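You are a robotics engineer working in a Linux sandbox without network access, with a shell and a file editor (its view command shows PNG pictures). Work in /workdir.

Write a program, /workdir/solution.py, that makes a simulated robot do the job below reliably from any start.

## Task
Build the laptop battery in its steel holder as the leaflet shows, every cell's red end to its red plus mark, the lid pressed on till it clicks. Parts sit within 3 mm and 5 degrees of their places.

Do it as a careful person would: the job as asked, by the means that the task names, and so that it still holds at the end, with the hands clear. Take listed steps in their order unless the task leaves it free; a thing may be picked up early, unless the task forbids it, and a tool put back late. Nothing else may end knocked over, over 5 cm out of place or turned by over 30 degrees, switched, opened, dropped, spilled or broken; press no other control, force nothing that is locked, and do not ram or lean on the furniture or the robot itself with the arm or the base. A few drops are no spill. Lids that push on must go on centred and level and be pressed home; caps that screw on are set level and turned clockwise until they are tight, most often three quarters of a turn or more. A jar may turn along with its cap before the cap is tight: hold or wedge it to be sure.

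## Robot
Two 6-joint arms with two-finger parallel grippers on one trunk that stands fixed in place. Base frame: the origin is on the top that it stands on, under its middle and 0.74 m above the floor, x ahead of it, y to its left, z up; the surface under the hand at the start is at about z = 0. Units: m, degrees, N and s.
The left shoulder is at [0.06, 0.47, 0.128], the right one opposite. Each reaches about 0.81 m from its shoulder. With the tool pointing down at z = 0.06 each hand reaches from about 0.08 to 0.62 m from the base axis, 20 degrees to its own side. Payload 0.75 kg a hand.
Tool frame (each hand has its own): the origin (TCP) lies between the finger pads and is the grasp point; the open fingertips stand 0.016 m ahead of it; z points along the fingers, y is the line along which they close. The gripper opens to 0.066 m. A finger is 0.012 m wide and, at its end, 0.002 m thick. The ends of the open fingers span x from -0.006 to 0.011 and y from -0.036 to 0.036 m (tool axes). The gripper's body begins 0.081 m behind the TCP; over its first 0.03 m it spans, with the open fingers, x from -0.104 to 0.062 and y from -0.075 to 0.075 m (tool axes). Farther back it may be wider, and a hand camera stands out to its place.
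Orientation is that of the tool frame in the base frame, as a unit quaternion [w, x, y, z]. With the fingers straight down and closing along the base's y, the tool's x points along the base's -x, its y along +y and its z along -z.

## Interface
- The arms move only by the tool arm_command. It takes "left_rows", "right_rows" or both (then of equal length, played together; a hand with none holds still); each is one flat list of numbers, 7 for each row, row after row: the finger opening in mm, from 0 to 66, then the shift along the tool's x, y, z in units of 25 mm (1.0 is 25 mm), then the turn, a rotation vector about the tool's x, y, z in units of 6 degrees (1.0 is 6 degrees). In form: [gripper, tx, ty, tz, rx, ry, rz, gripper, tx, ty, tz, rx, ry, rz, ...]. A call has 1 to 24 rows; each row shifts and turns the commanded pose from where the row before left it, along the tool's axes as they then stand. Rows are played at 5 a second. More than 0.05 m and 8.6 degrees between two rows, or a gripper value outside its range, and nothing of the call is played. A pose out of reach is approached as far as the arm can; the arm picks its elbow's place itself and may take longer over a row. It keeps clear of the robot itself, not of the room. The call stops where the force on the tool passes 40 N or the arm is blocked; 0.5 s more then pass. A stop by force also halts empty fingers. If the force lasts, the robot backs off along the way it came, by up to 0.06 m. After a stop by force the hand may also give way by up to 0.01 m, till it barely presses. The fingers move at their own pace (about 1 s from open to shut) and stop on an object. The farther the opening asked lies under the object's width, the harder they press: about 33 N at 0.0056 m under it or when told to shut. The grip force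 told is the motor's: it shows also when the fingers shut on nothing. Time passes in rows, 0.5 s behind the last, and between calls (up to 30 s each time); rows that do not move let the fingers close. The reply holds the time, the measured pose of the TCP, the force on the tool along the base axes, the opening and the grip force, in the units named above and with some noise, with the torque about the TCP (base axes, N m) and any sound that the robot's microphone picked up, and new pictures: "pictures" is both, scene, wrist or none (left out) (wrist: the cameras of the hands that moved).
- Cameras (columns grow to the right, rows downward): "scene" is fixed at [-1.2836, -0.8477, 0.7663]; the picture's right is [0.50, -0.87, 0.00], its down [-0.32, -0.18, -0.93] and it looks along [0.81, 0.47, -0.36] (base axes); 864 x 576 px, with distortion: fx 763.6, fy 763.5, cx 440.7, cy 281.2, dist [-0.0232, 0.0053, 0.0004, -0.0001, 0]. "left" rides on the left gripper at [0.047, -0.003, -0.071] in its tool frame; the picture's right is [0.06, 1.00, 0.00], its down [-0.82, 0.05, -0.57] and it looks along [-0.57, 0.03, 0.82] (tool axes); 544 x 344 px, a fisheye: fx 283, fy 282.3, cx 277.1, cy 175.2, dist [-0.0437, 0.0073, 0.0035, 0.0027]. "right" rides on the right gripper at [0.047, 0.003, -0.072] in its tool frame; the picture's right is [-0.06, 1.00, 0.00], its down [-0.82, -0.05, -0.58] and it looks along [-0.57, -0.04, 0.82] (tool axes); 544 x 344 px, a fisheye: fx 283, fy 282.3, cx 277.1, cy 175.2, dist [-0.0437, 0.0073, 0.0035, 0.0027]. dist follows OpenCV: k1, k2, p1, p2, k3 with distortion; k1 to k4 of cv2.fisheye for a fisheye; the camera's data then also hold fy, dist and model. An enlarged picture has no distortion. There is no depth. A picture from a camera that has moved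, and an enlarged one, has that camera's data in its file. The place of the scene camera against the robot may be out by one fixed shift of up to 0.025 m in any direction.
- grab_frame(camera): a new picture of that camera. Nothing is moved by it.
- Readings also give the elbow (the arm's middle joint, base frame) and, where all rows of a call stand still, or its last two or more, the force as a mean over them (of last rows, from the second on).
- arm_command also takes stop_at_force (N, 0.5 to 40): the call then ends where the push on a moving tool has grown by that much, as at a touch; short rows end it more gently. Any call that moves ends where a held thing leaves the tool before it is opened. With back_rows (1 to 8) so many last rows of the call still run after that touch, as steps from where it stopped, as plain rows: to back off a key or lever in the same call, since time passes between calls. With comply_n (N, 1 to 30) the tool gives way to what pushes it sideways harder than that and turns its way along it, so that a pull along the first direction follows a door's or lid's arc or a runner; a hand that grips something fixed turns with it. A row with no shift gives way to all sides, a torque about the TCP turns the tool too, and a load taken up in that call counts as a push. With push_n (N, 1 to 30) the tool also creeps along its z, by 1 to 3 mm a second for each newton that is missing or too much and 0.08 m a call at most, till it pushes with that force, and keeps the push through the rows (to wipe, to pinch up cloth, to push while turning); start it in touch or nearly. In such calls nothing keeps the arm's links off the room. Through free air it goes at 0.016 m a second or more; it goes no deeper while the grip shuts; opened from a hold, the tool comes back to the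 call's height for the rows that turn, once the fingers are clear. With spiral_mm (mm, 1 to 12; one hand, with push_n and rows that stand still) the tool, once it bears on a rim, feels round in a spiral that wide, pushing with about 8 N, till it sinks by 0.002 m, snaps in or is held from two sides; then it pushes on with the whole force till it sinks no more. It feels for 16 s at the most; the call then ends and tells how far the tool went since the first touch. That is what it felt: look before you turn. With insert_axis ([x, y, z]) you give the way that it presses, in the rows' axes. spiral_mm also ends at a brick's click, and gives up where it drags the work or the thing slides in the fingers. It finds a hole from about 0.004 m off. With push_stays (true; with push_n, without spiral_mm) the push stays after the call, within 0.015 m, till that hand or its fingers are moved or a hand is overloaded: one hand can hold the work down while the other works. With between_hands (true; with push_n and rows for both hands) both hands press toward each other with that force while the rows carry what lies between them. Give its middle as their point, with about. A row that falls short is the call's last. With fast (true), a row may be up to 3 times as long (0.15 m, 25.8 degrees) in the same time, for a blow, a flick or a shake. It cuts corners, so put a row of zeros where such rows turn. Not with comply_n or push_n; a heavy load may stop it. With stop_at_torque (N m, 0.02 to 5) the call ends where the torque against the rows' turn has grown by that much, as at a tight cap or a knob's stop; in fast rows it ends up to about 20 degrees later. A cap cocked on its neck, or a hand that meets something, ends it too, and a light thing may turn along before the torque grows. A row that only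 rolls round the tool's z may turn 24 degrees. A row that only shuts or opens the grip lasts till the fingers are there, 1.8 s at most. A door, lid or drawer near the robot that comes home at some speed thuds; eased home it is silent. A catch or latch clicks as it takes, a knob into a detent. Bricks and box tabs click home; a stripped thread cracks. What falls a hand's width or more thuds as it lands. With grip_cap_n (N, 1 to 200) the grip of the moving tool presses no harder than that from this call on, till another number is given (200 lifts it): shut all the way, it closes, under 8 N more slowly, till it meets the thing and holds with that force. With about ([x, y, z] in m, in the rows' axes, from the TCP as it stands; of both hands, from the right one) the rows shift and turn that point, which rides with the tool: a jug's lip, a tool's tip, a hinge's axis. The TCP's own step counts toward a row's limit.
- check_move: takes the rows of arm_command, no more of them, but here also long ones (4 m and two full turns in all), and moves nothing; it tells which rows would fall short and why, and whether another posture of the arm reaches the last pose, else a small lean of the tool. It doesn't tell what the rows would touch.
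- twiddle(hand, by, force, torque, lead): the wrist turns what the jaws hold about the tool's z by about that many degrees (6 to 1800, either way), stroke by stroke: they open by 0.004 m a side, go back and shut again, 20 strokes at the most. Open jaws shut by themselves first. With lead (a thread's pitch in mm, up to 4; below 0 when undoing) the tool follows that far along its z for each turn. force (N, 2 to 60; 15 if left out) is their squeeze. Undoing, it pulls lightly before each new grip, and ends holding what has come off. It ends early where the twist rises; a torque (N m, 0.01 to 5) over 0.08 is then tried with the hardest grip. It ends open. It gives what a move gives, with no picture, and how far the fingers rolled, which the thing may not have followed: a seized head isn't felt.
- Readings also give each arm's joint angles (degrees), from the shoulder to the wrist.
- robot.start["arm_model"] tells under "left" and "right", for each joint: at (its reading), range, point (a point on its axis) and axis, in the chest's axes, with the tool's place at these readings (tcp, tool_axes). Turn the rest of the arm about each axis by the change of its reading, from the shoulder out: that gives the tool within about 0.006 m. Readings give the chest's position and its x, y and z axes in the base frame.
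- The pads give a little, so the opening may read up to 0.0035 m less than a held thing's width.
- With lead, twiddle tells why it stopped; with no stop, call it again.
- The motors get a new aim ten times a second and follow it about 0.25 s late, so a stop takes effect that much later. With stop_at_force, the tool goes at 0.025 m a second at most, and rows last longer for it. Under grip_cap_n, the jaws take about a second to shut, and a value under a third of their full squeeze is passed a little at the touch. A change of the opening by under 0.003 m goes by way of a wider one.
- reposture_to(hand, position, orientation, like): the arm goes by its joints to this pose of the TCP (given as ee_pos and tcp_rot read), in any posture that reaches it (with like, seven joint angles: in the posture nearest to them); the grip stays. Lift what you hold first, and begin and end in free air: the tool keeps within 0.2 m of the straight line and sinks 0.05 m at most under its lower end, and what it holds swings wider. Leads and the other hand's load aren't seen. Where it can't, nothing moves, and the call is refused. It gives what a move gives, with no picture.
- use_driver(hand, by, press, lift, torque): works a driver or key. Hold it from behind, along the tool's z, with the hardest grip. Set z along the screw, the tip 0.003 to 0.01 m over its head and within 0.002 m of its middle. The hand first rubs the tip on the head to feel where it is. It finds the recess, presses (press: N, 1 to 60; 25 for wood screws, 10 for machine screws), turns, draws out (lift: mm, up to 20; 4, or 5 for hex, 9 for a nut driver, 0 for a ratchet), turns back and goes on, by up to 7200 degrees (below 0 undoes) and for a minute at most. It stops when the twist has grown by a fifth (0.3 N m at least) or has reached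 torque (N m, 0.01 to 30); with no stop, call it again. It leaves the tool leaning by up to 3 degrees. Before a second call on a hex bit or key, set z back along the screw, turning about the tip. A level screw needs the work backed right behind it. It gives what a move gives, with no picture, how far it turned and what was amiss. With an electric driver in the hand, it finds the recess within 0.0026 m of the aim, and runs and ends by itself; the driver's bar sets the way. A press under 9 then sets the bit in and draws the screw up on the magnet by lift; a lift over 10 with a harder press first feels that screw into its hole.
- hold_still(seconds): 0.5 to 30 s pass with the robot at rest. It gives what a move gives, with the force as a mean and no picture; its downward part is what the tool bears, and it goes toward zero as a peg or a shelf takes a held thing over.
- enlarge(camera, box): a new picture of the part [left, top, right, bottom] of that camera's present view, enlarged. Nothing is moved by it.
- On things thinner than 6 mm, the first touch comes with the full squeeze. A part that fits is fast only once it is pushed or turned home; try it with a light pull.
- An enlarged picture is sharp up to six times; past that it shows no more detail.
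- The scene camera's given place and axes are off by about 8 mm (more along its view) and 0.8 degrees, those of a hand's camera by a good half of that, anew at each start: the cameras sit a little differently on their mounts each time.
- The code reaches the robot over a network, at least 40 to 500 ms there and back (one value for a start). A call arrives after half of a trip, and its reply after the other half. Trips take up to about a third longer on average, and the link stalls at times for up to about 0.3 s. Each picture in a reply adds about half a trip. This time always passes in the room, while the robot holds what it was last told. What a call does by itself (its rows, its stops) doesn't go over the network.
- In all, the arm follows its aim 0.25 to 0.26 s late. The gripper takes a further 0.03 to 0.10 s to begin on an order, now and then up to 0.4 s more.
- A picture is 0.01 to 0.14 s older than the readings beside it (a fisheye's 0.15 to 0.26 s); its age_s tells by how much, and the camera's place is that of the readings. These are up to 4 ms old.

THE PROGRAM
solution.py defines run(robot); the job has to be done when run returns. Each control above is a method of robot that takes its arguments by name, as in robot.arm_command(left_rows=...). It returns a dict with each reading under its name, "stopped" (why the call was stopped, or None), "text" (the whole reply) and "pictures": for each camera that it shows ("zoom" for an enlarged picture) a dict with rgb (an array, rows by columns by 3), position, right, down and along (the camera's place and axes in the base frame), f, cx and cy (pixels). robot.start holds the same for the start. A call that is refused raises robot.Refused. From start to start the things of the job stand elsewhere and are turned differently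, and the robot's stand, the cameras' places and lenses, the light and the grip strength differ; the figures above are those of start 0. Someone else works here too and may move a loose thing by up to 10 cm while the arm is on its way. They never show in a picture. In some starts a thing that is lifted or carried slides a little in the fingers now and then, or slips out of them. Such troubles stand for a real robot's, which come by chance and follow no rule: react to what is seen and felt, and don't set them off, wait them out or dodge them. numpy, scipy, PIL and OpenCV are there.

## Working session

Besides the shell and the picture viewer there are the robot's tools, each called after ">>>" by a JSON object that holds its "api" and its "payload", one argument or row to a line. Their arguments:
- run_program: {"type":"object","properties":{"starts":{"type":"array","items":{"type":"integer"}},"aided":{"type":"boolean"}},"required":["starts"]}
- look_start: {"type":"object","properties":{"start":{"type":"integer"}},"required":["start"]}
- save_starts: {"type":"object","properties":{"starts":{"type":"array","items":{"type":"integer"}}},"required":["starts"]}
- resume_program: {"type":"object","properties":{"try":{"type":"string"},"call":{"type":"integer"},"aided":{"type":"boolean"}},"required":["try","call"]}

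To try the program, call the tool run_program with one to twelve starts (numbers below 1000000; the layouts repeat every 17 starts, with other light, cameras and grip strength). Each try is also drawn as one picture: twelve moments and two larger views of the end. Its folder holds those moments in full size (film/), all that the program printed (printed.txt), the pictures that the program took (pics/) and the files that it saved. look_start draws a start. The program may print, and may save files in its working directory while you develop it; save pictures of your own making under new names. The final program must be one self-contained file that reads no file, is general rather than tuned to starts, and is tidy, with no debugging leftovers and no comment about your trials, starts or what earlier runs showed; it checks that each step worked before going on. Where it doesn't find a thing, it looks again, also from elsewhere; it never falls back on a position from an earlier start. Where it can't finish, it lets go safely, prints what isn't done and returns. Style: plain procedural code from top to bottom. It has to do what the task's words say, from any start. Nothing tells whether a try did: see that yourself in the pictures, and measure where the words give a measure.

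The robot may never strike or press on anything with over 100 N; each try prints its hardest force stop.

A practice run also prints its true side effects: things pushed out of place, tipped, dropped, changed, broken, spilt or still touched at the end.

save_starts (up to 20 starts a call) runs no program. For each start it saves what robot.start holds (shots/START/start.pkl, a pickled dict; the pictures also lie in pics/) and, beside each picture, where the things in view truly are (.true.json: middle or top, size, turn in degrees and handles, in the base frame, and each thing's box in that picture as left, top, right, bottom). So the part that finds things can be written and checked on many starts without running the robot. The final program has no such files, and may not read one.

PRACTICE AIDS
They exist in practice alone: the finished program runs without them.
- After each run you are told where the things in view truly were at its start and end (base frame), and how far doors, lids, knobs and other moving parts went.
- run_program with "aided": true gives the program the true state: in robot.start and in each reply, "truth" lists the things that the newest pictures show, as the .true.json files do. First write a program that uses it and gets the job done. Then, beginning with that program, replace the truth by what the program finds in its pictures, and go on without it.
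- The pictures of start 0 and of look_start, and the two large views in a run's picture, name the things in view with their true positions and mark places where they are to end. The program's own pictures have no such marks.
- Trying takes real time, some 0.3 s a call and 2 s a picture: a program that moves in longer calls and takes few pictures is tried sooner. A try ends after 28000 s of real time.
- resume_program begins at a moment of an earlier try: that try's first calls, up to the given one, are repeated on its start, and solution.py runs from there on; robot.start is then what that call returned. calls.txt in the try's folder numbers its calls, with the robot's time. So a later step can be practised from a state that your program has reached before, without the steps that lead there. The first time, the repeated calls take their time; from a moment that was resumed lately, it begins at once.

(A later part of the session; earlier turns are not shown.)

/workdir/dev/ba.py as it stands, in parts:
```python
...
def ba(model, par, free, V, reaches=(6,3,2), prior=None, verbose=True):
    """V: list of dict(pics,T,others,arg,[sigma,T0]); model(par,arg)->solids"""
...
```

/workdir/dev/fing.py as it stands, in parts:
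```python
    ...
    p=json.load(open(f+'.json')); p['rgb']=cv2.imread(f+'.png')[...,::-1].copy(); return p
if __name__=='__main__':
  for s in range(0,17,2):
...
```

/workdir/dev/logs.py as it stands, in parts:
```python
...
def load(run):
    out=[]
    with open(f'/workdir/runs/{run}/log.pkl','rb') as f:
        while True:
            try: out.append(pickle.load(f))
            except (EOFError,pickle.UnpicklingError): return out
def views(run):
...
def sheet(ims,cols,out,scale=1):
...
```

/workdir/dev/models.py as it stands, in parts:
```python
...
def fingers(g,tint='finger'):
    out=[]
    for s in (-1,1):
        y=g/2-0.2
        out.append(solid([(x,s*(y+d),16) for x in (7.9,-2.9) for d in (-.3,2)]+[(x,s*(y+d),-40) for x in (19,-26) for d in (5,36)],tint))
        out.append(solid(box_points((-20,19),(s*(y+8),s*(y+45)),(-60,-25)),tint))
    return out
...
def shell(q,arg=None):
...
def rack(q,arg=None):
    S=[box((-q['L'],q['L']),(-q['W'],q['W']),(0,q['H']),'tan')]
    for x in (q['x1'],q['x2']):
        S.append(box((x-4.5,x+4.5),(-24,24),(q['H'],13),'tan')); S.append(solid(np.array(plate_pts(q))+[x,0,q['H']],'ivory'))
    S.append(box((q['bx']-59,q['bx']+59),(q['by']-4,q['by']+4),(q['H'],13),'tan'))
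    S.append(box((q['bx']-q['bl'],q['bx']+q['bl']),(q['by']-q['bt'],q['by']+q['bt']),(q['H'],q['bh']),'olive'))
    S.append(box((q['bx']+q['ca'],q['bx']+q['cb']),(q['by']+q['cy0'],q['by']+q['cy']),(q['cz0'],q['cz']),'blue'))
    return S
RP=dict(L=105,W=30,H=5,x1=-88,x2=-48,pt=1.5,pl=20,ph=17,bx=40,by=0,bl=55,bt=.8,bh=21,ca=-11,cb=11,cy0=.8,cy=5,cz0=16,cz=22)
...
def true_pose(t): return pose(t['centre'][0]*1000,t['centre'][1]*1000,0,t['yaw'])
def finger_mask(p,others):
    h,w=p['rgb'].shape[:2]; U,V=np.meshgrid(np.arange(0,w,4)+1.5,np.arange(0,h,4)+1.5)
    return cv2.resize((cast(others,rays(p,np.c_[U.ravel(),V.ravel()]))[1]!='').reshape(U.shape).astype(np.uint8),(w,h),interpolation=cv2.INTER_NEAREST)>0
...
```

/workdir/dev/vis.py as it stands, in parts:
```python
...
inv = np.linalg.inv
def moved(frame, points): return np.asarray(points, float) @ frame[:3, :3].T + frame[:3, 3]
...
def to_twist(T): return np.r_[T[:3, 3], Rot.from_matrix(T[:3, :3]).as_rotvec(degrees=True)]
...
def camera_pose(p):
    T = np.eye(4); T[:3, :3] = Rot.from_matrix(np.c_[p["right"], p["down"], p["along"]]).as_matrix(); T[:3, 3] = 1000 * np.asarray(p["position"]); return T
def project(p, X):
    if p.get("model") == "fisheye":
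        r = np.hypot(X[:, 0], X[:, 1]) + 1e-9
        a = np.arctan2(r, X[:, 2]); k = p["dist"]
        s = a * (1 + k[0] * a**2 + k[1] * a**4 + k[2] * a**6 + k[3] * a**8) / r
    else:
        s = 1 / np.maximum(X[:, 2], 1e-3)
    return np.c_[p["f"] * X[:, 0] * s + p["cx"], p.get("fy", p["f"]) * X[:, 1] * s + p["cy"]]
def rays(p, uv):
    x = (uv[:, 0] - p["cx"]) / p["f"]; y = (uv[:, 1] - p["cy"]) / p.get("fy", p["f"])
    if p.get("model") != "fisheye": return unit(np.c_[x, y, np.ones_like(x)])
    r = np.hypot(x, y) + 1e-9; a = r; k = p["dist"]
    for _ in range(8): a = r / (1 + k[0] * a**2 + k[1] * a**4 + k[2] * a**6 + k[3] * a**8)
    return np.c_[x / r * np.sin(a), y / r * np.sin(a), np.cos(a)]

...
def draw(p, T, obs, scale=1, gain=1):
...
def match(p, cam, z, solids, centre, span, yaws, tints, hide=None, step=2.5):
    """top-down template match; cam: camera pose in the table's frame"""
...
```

```bash
cd /workdir/dev; export OMP_NUM_THREADS=1 OPENBLAS_NUM_THREADS=1; cat > ba3.py <<'E'
from models import *
ALL=pickle.load(open('all.pkl','rb')); tool=[v for v in ALL if v['s']==0 and v['hand']=='right'][0]['tool']
SP,VS=pickle.load(open('ba_s.pkl','rb')); RP,VR=pickle.load(open('ba_r.pkl','rb'))
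N=[]
for v in views('009_start0'):
    v['others']=[(tool,fingers(66))]; name=v['tag']
    if name=='battery lid': continue
    S,z,tints={'lower battery shell':(shell(SP),5,['red','black']),'slotted parts rack':(rack(RP),5,['tan'])}[name]
    t=v['truth'][name][0]; p=v['pics'][0]; cam=camera_pose(p)
    sc,W=match(p,cam,z,S,np.array(t['centre'])*1000,14,t['yaw']+np.arange(-6,7,2),tints,finger_mask(p,v['others']))
    T,obs,inl=fit([p],inv(cam)@W,S,v['others'],[10,10,8,2,2,3],(20,14,10,8,5,3))
    v.update(T=T,name=name,W=true_pose(t)); N.append(v); print(name,inl,to_twist(inv(v['W'])@cam@T))
NS=[v for v in N if 'shell' in v['name']]; NR=[v for v in N if 'rack' in v['name']]
ba(shell,SP,'zf sl we wi wa wb wz y1 y2 pitch ra rb rw px py pl pw pl2 pw2 ma mb my mw W'.split(),NS+VS[:4],(5,4,3,2,2))
ba(rack,RP,'W H x1 x2 pt pl ph bx by bl bt bh ca cb cy0 cy cz cz0'.split(),NR+VR[:3],(5,4,3,2))
pickle.dump((SP,NS,RP,NR),open('ba3.pkl','wb'))
sheet([draw(p,v['T'],[],gain=2.5) for v in NS for p in v['pics'][1:]][:16],4,'m1.png',.85)
sheet([draw(p,v['T'],v['obs']) for v in NR for p in v['pics'][1:]][:12],4,'m2.png',.85)
E
python3 ba3.py
```

```text
lower battery shell 0.971830985915493 [-0.24 -8.15 -1.1  -1.85  0.25 -2.31]
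lower battery shell 0.863013698630137 [-0.74 -7.03 -0.82 -2.02  0.19 -2.21]
lower battery shell 0.9893617021276596 [-0.19 -9.46 -0.71 -1.43  0.07 -2.39]
lower battery shell 0.9754385964912281 [ 2.74 -7.53 -1.96 -1.49 -0.08 -2.31]
lower battery shell 0.8686131386861314 [-0.74 -7.42  0.58 -2.    0.32 -2.11]
lower battery shell 0.8308270676691729 [ 1.65 -1.9  -5.46 -0.29  0.12 -2.02]
lower battery shell 0.9028776978417267 [-1.18 -5.11 -1.82 -1.55  0.23 -2.23]
lower battery shell 0.8789808917197452 [ 0.46 -9.06 -3.54 -1.44 -0.28 -1.88]
lower battery shell 0.8968253968253969 [ 1.11 -5.52 -2.5  -1.18  0.07 -2.37]
slotted parts rack 0.648 [-18.51   1.34  -5.68  -2.4    0.21  -2.56]
slotted parts rack 0.8503401360544217 [-1.28 -7.61 -2.01 -1.49  1.33 -1.22]
slotted parts rack 0.907103825136612 [-0.37 -7.2  -0.66 -2.18  1.45 -1.66]
slotted parts rack 0.8829268292682927 [-1.2  -5.75  0.67 -2.    1.68 -1.63]
slotted parts rack 0.9365079365079365 [-1.26 -3.88  1.1  -1.06  1.55 -1.61]
zf=1.78(0.02), sl=57.52(0.05), we=87.62(0.14), wi=18.03(0.01), wa=21.13(0.02), wb=25.75(0.02), wz=8.99(0.03), y1=-16.16(0.01), y2=5.99(0.01), pitch=72.36(0.01), ra=16.39(0.02), rb=30.93(0.01), rw=6.40(0.00), px=23.59(0.01), py=0.80(0.01), pl=4.69(0.01), pw=1.00(0.01), pl2=4.74(0.01), pw2=1.03(0.00), ma=-26.96(0.02), mb=-22.61(0.02), my=1.76(0.01), mw=1.03(0.01), W=27.69(0.01)
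rms [0.29 0.33 0.27 0.27 0.26 0.29 0.31 0.2  0.26 0.33 0.27 0.21 0.26] inl [0.73 0.68 0.77 0.72 0.69 0.63 0.67 0.82 0.68 0.65 0.75 0.89 0.75]
W=29.90(0.04), H=3.46(0.13), x1=-88.32(0.12), x2=-48.15(0.12), pt=1.76(0.06), pl=19.68(0.05), ph=17.05(0.10), bx=40.04(0.24), by=0.48(0.05), bl=54.86(0.20), bt=1.20(0.03), bh=20.94(0.15), ca=-9.59(0.22), cb=9.96(0.22), cy0=0.84(0.05), cy=5.64(0.06), cz=21.33(0.18), cz0=13.58(0.38)
rms [0.24 0.29 0.24 0.24 0.22 0.2  0.26 0.22] inl [0.58 0.65 0.74 0.7  0.79 0.92 0.88 0.86]
```

View /workdir/pics/m1.png

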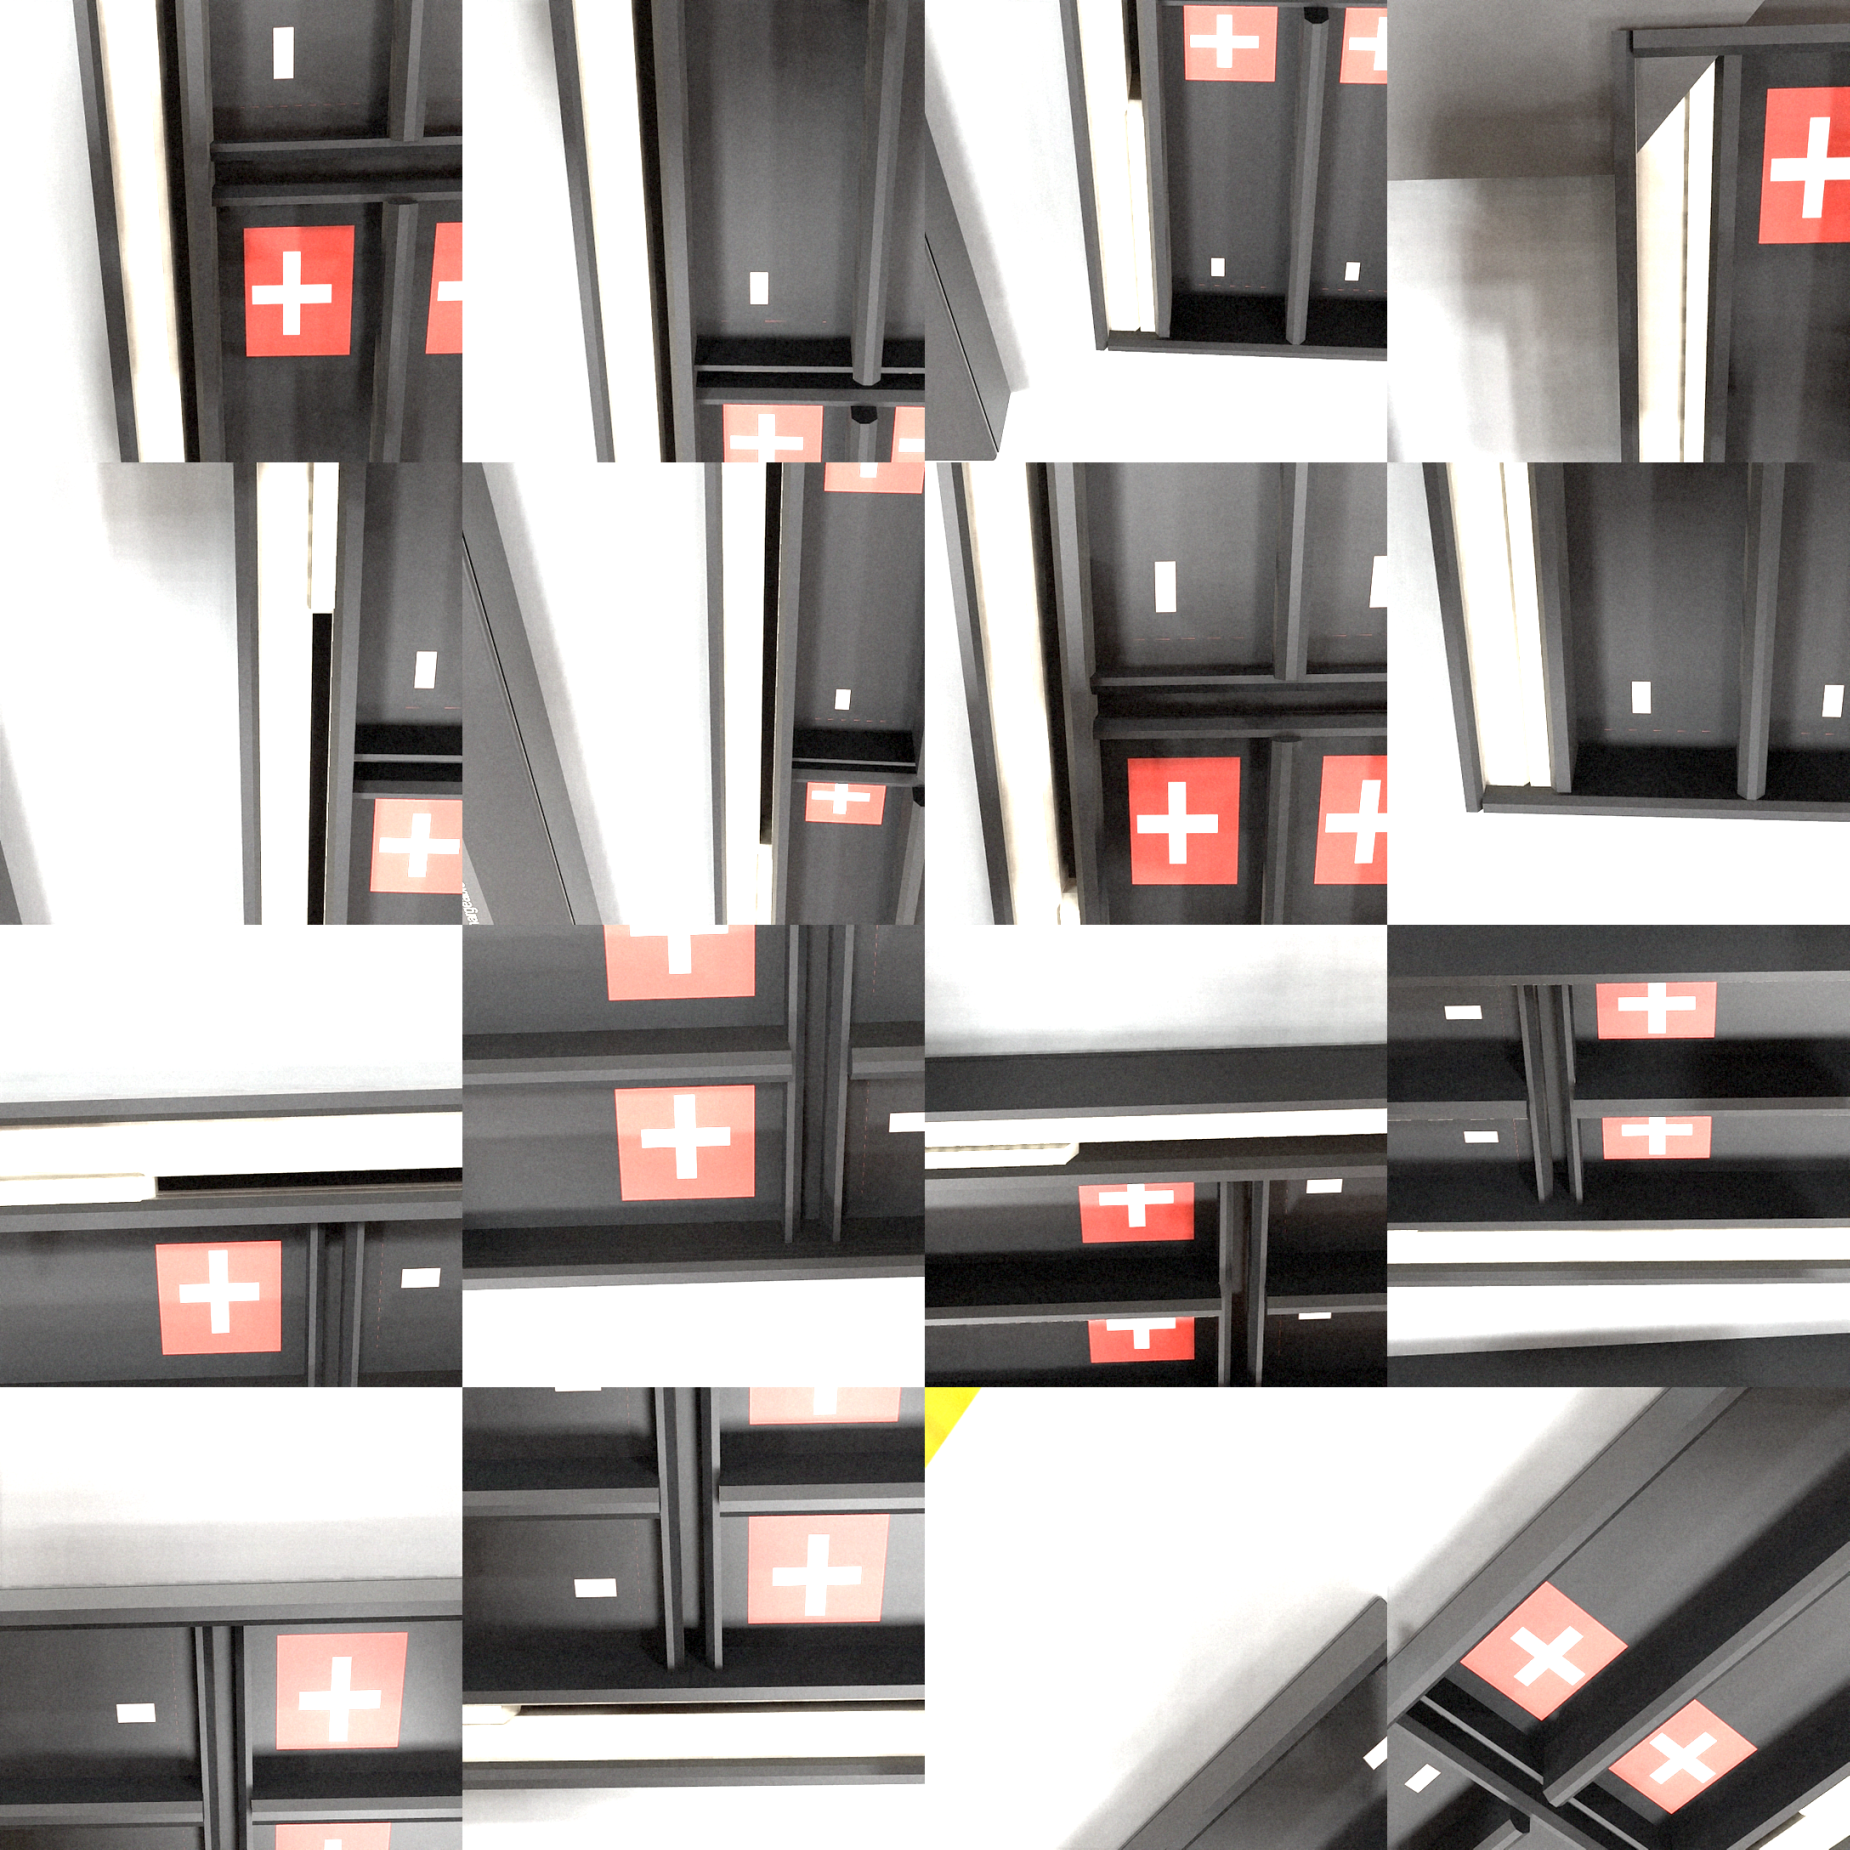

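View /workdir/pics/m2.png

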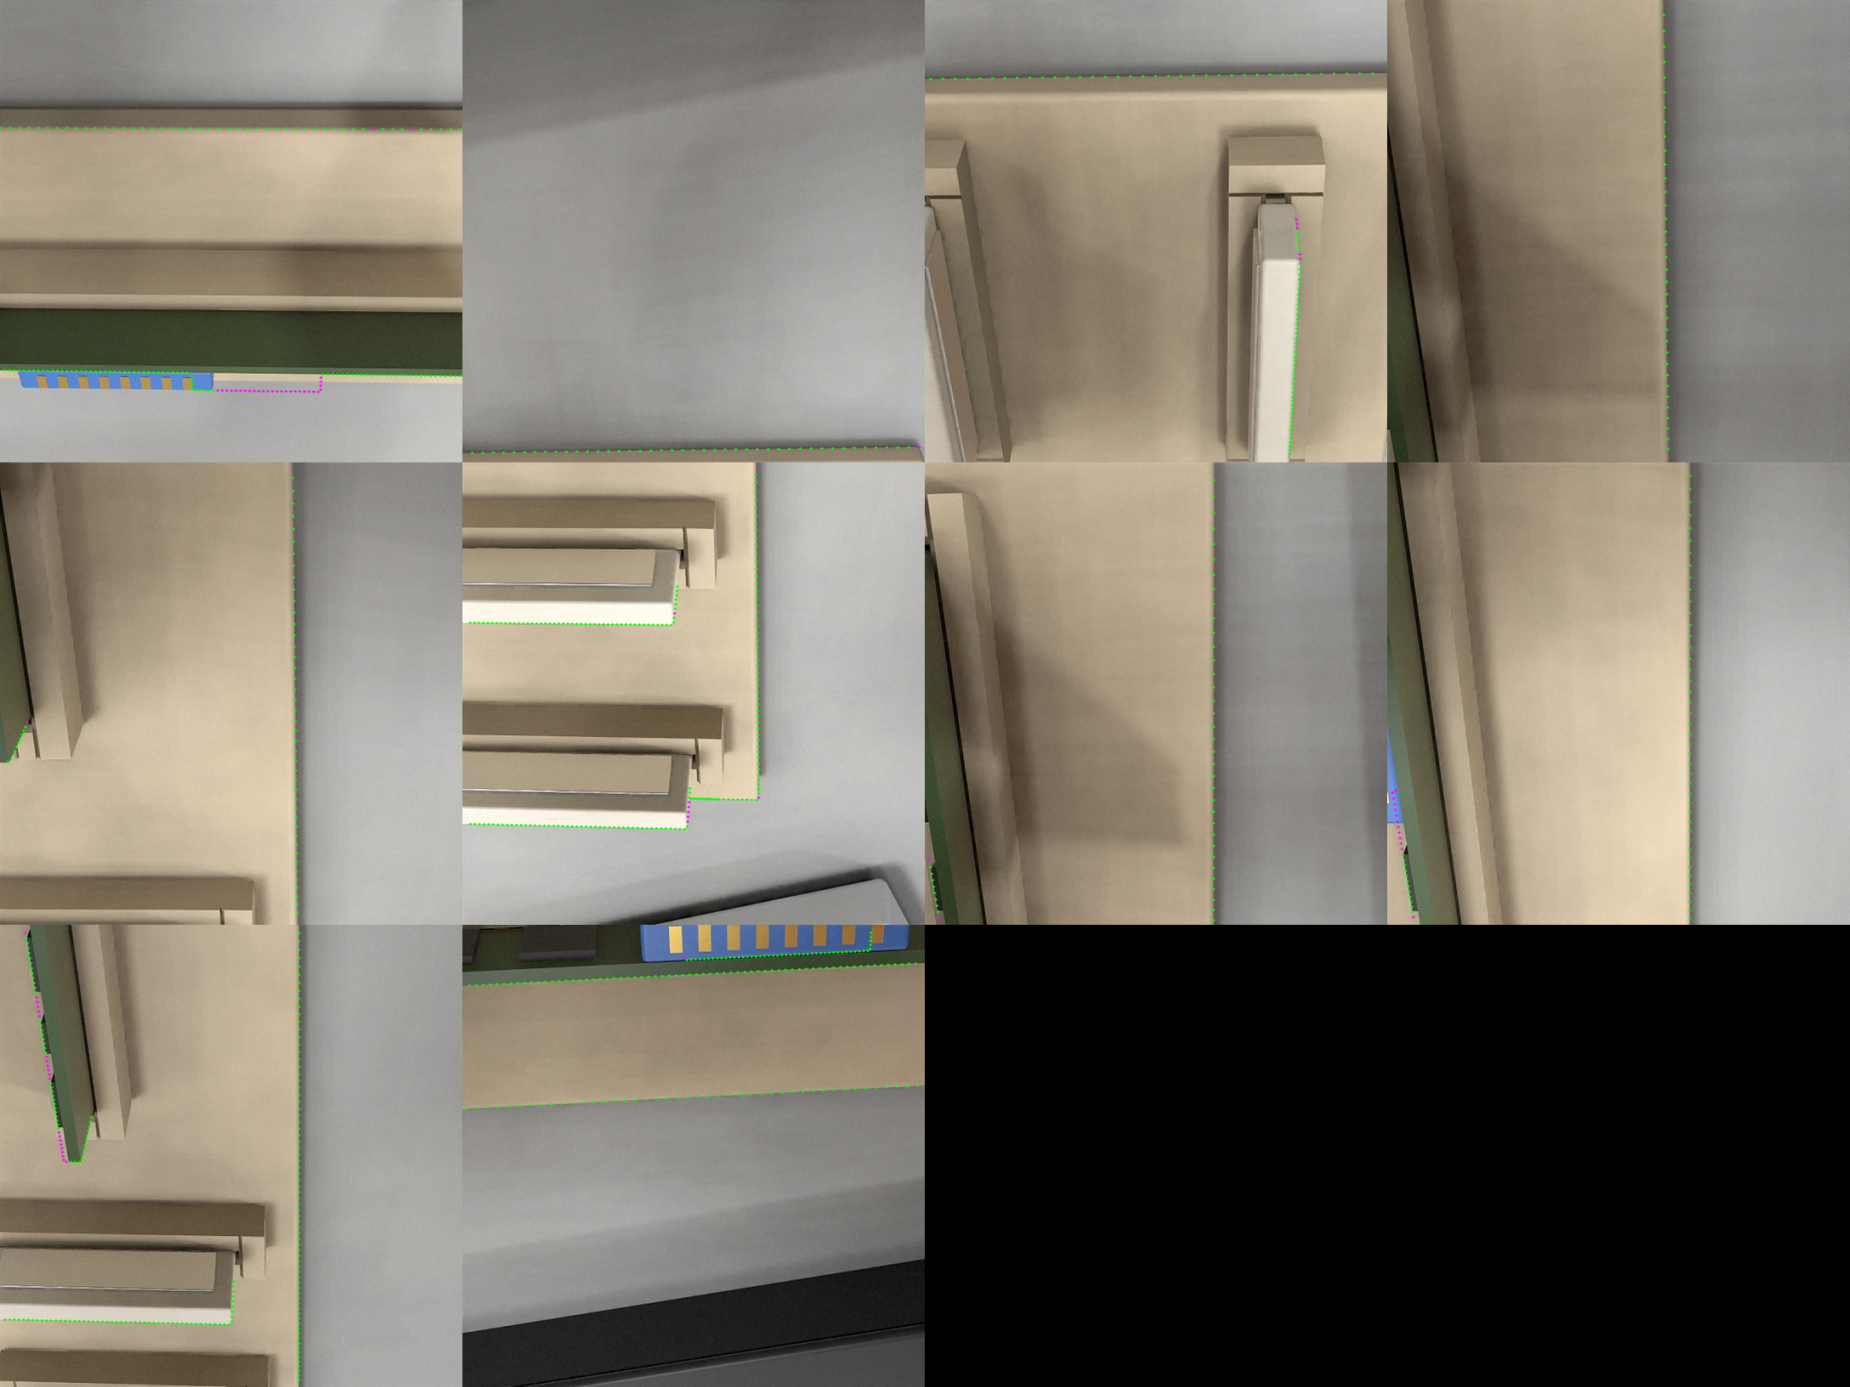

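```bash
cd /workdir/dev; export OMP_NUM_THREADS=1 OPENBLAS_NUM_THREADS=1; cat > chk.py <<'E'
from models import *
def reg(p,z):
    U,V=np.meshgrid(np.arange(544.),np.arange(544.)); R=camera_pose(p)[:3,:3].T@camera_pose(z)[:3,:3]
    uv=project(p,rays(z,np.c_[U.ravel(),V.ravel()])@R.T).reshape(544,544,2).astype(np.float32)
    a=cv2.remap(p['rgb'].mean(2).astype(np.float32),uv[...,0],uv[...,1],cv2.INTER_CUBIC,borderMode=cv2.BORDER_REPLICATE); k=z['f']/283
    b=cv2.GaussianBlur(z['rgb'].mean(2).astype(np.float32),(0,0),.6*k); m=((uv[...,1]>3)&(uv[...,1]<340)).astype(np.uint8)
    _,M=cv2.findTransformECC(b,a,np.eye(2,3,dtype=np.float32),cv2.MOTION_AFFINE,(3,60,1e-7),m,3)
    return np.r_[k,(M@[272,272,1]-272)/k,(M[:,:2]-np.eye(2)).ravel()*1000]
for v in views('009_start0')[:3]:
    for z in v['pics'][1:]: print(reg(v['pics'][0],z), (camera_pose(z)-camera_pose(v['pics'][0]))[:3,3])
for s in (1,2,7,9):
    for v in [v for v in views(f'008_start{s}') if len(v['pics'])>1][::4]: print(s,v['hand'],reg(*v['pics']))
E
python3 chk.py
```

```text
[ 3.79 -0.5  -0.53  2.7   2.57 -1.77  2.66] [0. 0. 0.]
[ 4.72 -0.51 -0.49  8.36 -4.06  2.32 -3.02] [ 0.   0.  -0.1]
[ 4.44 -0.63 -0.63  3.26 -0.15 -0.44 -2.02] [ 0.   0.  -0.1]
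[ 3.79 -0.9  -0.52  7.82  1.12 -1.39 -0.98] [0. 0. 0.]
[ 4.72 -0.85 -0.59  8.64  1.63  0.5   2.29] [0. 0. 0.]
[ 4.44 -0.91 -1.49 10.27 -1.48 22.37  0.52] [0. 0. 0.]
[ 3.79 -0.62 -0.41  1.34  1.33 -0.83 -1.37] [0. 0. 0.]
[ 4.79 -0.57 -0.29  3.56 -1.09 -4.5  -5.81] [0. 0. 0.]
1 left [ 1.68 -0.53 -0.36  0.17  0.43  0.08 -1.5 ]
1 left [ 1.68 -0.52 -0.51 -0.17  0.22  0.28 -0.14]
1 right [ 1.82 -0.45 -0.22  1.13  0.27  0.94 -1.96]
2 left [ 1.68 -0.32 -0.45 -0.58 -0.88 -0.91 -2.24]
2 right [ 1.68 -0.46 -0.45  0.06 -0.14  0.93 -1.2 ]
2 right [ 1.68 -0.53 -0.6  -0.11  0.18  0.23 -0.54]
7 left [ 1.68 -0.52 -0.59 -0.62  0.3   0.37 -0.26]
7 right [ 1.68 -0.49 -0.53 -0.76 -0.75 -0.89 -0.61]
7 right [ 1.68 -0.47 -0.66  0.92 -1.22 -2.32  0.67]
9 left [ 1.68 -0.56 -0.49 -0.79  0.77  0.7  -1.47]
9 left [ 1.68 -0.47 -0.65 -0.01 -0.26 -0.37  0.65]
9 right [ 1.82 -0.49 -0.3   0.91 -0.92 -0.52  1.51]
```

```bash
cd /workdir/dev; export OMP_NUM_THREADS=1 OPENBLAS_NUM_THREADS=1; python3 - <<'E'
s=open('vis.py').read()
s=s.replace('''    return np.c_[p["f"] * X[:, 0] * s + p["cx"], p.get("fy", p["f"]) * X[:, 1] * s + p["cy"]]''','''    return np.c_[p["f"] * X[:, 0] * s + p["cx"], p.get("fy", p["f"]) * X[:, 1] * s + p["cy"]] - 0.5 * (p.get("model") == "fisheye")''')
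s=s.replace('''def rays(p, uv):
''','''def rays(p, uv):
    uv = uv + 0.5 * (p.get("model") == "fisheye")
''')
open('vis.py','w').write(s)
E
cat > ba4.py <<'E'
from models import *
SP,NS,RP,NR=pickle.load(open('ba3.pkl','rb')); _,VS=pickle.load(open('ba_s.pkl','rb')); SP['we']=105.5
ba(shell,SP,'zf sl wi wa wb wz y1 y2 pitch ra rb rw px py pl pw pl2 pw2 ma mb my mw W H'.split(),NS+VS[:8],(3,2,2))
pickle.dump((SP,NS+VS[:8],RP,NR),open('ba4.pkl','wb'))
E
python3 ba4.py; cat > sect.py <<'E'
from models import *
def section(V,axis,rng,zr,along,k=30):
    a=np.arange(rng[0],rng[1],1/k); z=np.arange(zr[1],zr[0],-1/k); A,Z=np.meshgrid(a,z); out=np.zeros((*A.shape,3))
    for v in V:
        for p in v['pics'][1:]:
            if p['f']<800: continue
            lum=np.log(p['rgb'].mean(2).astype(np.float32)+8); acc=0; n=0
            for t in along:
                P=np.c_[A.ravel(),np.full(A.size,t),Z.ravel()] if axis==0 else np.c_[np.full(A.size,t),A.ravel(),Z.ravel()]
                uv=project(p,moved(v['T'],P)).reshape(*A.shape,2).astype(np.float32); ok=(uv.min(2)>2)&(uv.max(2)<541)
                if not ok.any(): continue
                im=cv2.GaussianBlur(cv2.remap(lum,uv[...,0],uv[...,1],cv2.INTER_LINEAR,borderMode=cv2.BORDER_REPLICATE),(0,0),1.5)
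                acc=acc+np.stack(np.gradient(im))*ok; n=n+ok
            if np.isscalar(n): continue
            g=np.linalg.norm(acc,axis=0)/np.maximum(n,3); e=inv(v['T'])[:3,3]; ang=np.arctan2(e[axis]-np.mean(rng),e[2])
            out=np.maximum(out,np.clip(g*25,0,1)[...,None]*np.array([1,.1,.1] if ang<-.2 else [.2,.4,1] if ang>.2 else [0,.9,0]))
    im=(out*255).astype(np.uint8)
    for x in range(int(rng[0])+1,int(rng[1])):
        for y in range(zr[0]+1,zr[1]): cv2.circle(im,(int((x-rng[0])*k),int((zr[1]-y)*k)),2 if x%5==0 or y%5==0 else 1,(255,255,255),-1)
        if x%5==0: cv2.putText(im,str(x),(int((x-rng[0])*k),20),0,.6,(255,255,0),2)
    return im
if __name__=='__main__':
    SP,NS,RP,NR=pickle.load(open('ba4.pkl','rb'))
    a=section(NS,1,(-30,30),(-1,14),np.r_[np.arange(-56,-42,2),np.arange(-30,-14,2),np.arange(10,30,3),np.arange(42,55,3)])
    b=np.hstack([section(NS,0,r,(-1,14),np.r_[np.arange(-24,-8,1.5),np.arange(0,14,1.5)]) for r in ((-46,-26),(26,46),(-112,-92))])
    sheet([a,b],1,'m1.png')
E
python3 sect.py
```

```text
zf=1.81(0.02), sl=57.56(0.03), wi=17.99(0.01), wa=21.15(0.02), wb=25.69(0.01), wz=9.12(0.03), y1=-16.12(0.01), y2=6.02(0.01), pitch=72.38(0.01), ra=16.36(0.01), rb=30.92(0.01), rw=6.40(0.00), px=23.58(0.01), py=0.80(0.01), pl=4.69(0.01), pw=1.00(0.00), pl2=4.74(0.01), pw2=1.03(0.00), ma=-26.99(0.02), mb=-22.65(0.02), my=1.77(0.01), mw=1.03(0.01), W=27.66(0.01), H=12.15(0.03)
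rms [0.25 0.22 0.2  0.34 0.21 0.27 0.23 0.2  0.16 0.31 0.18 0.21 0.2  0.23 0.21 0.24 0.21] inl [0.82 0.84 0.87 0.69 0.81 0.83 0.85 0.81 0.89 0.66 0.86 0.91 0.85 0.92 0.85 0.86 0.89]
```

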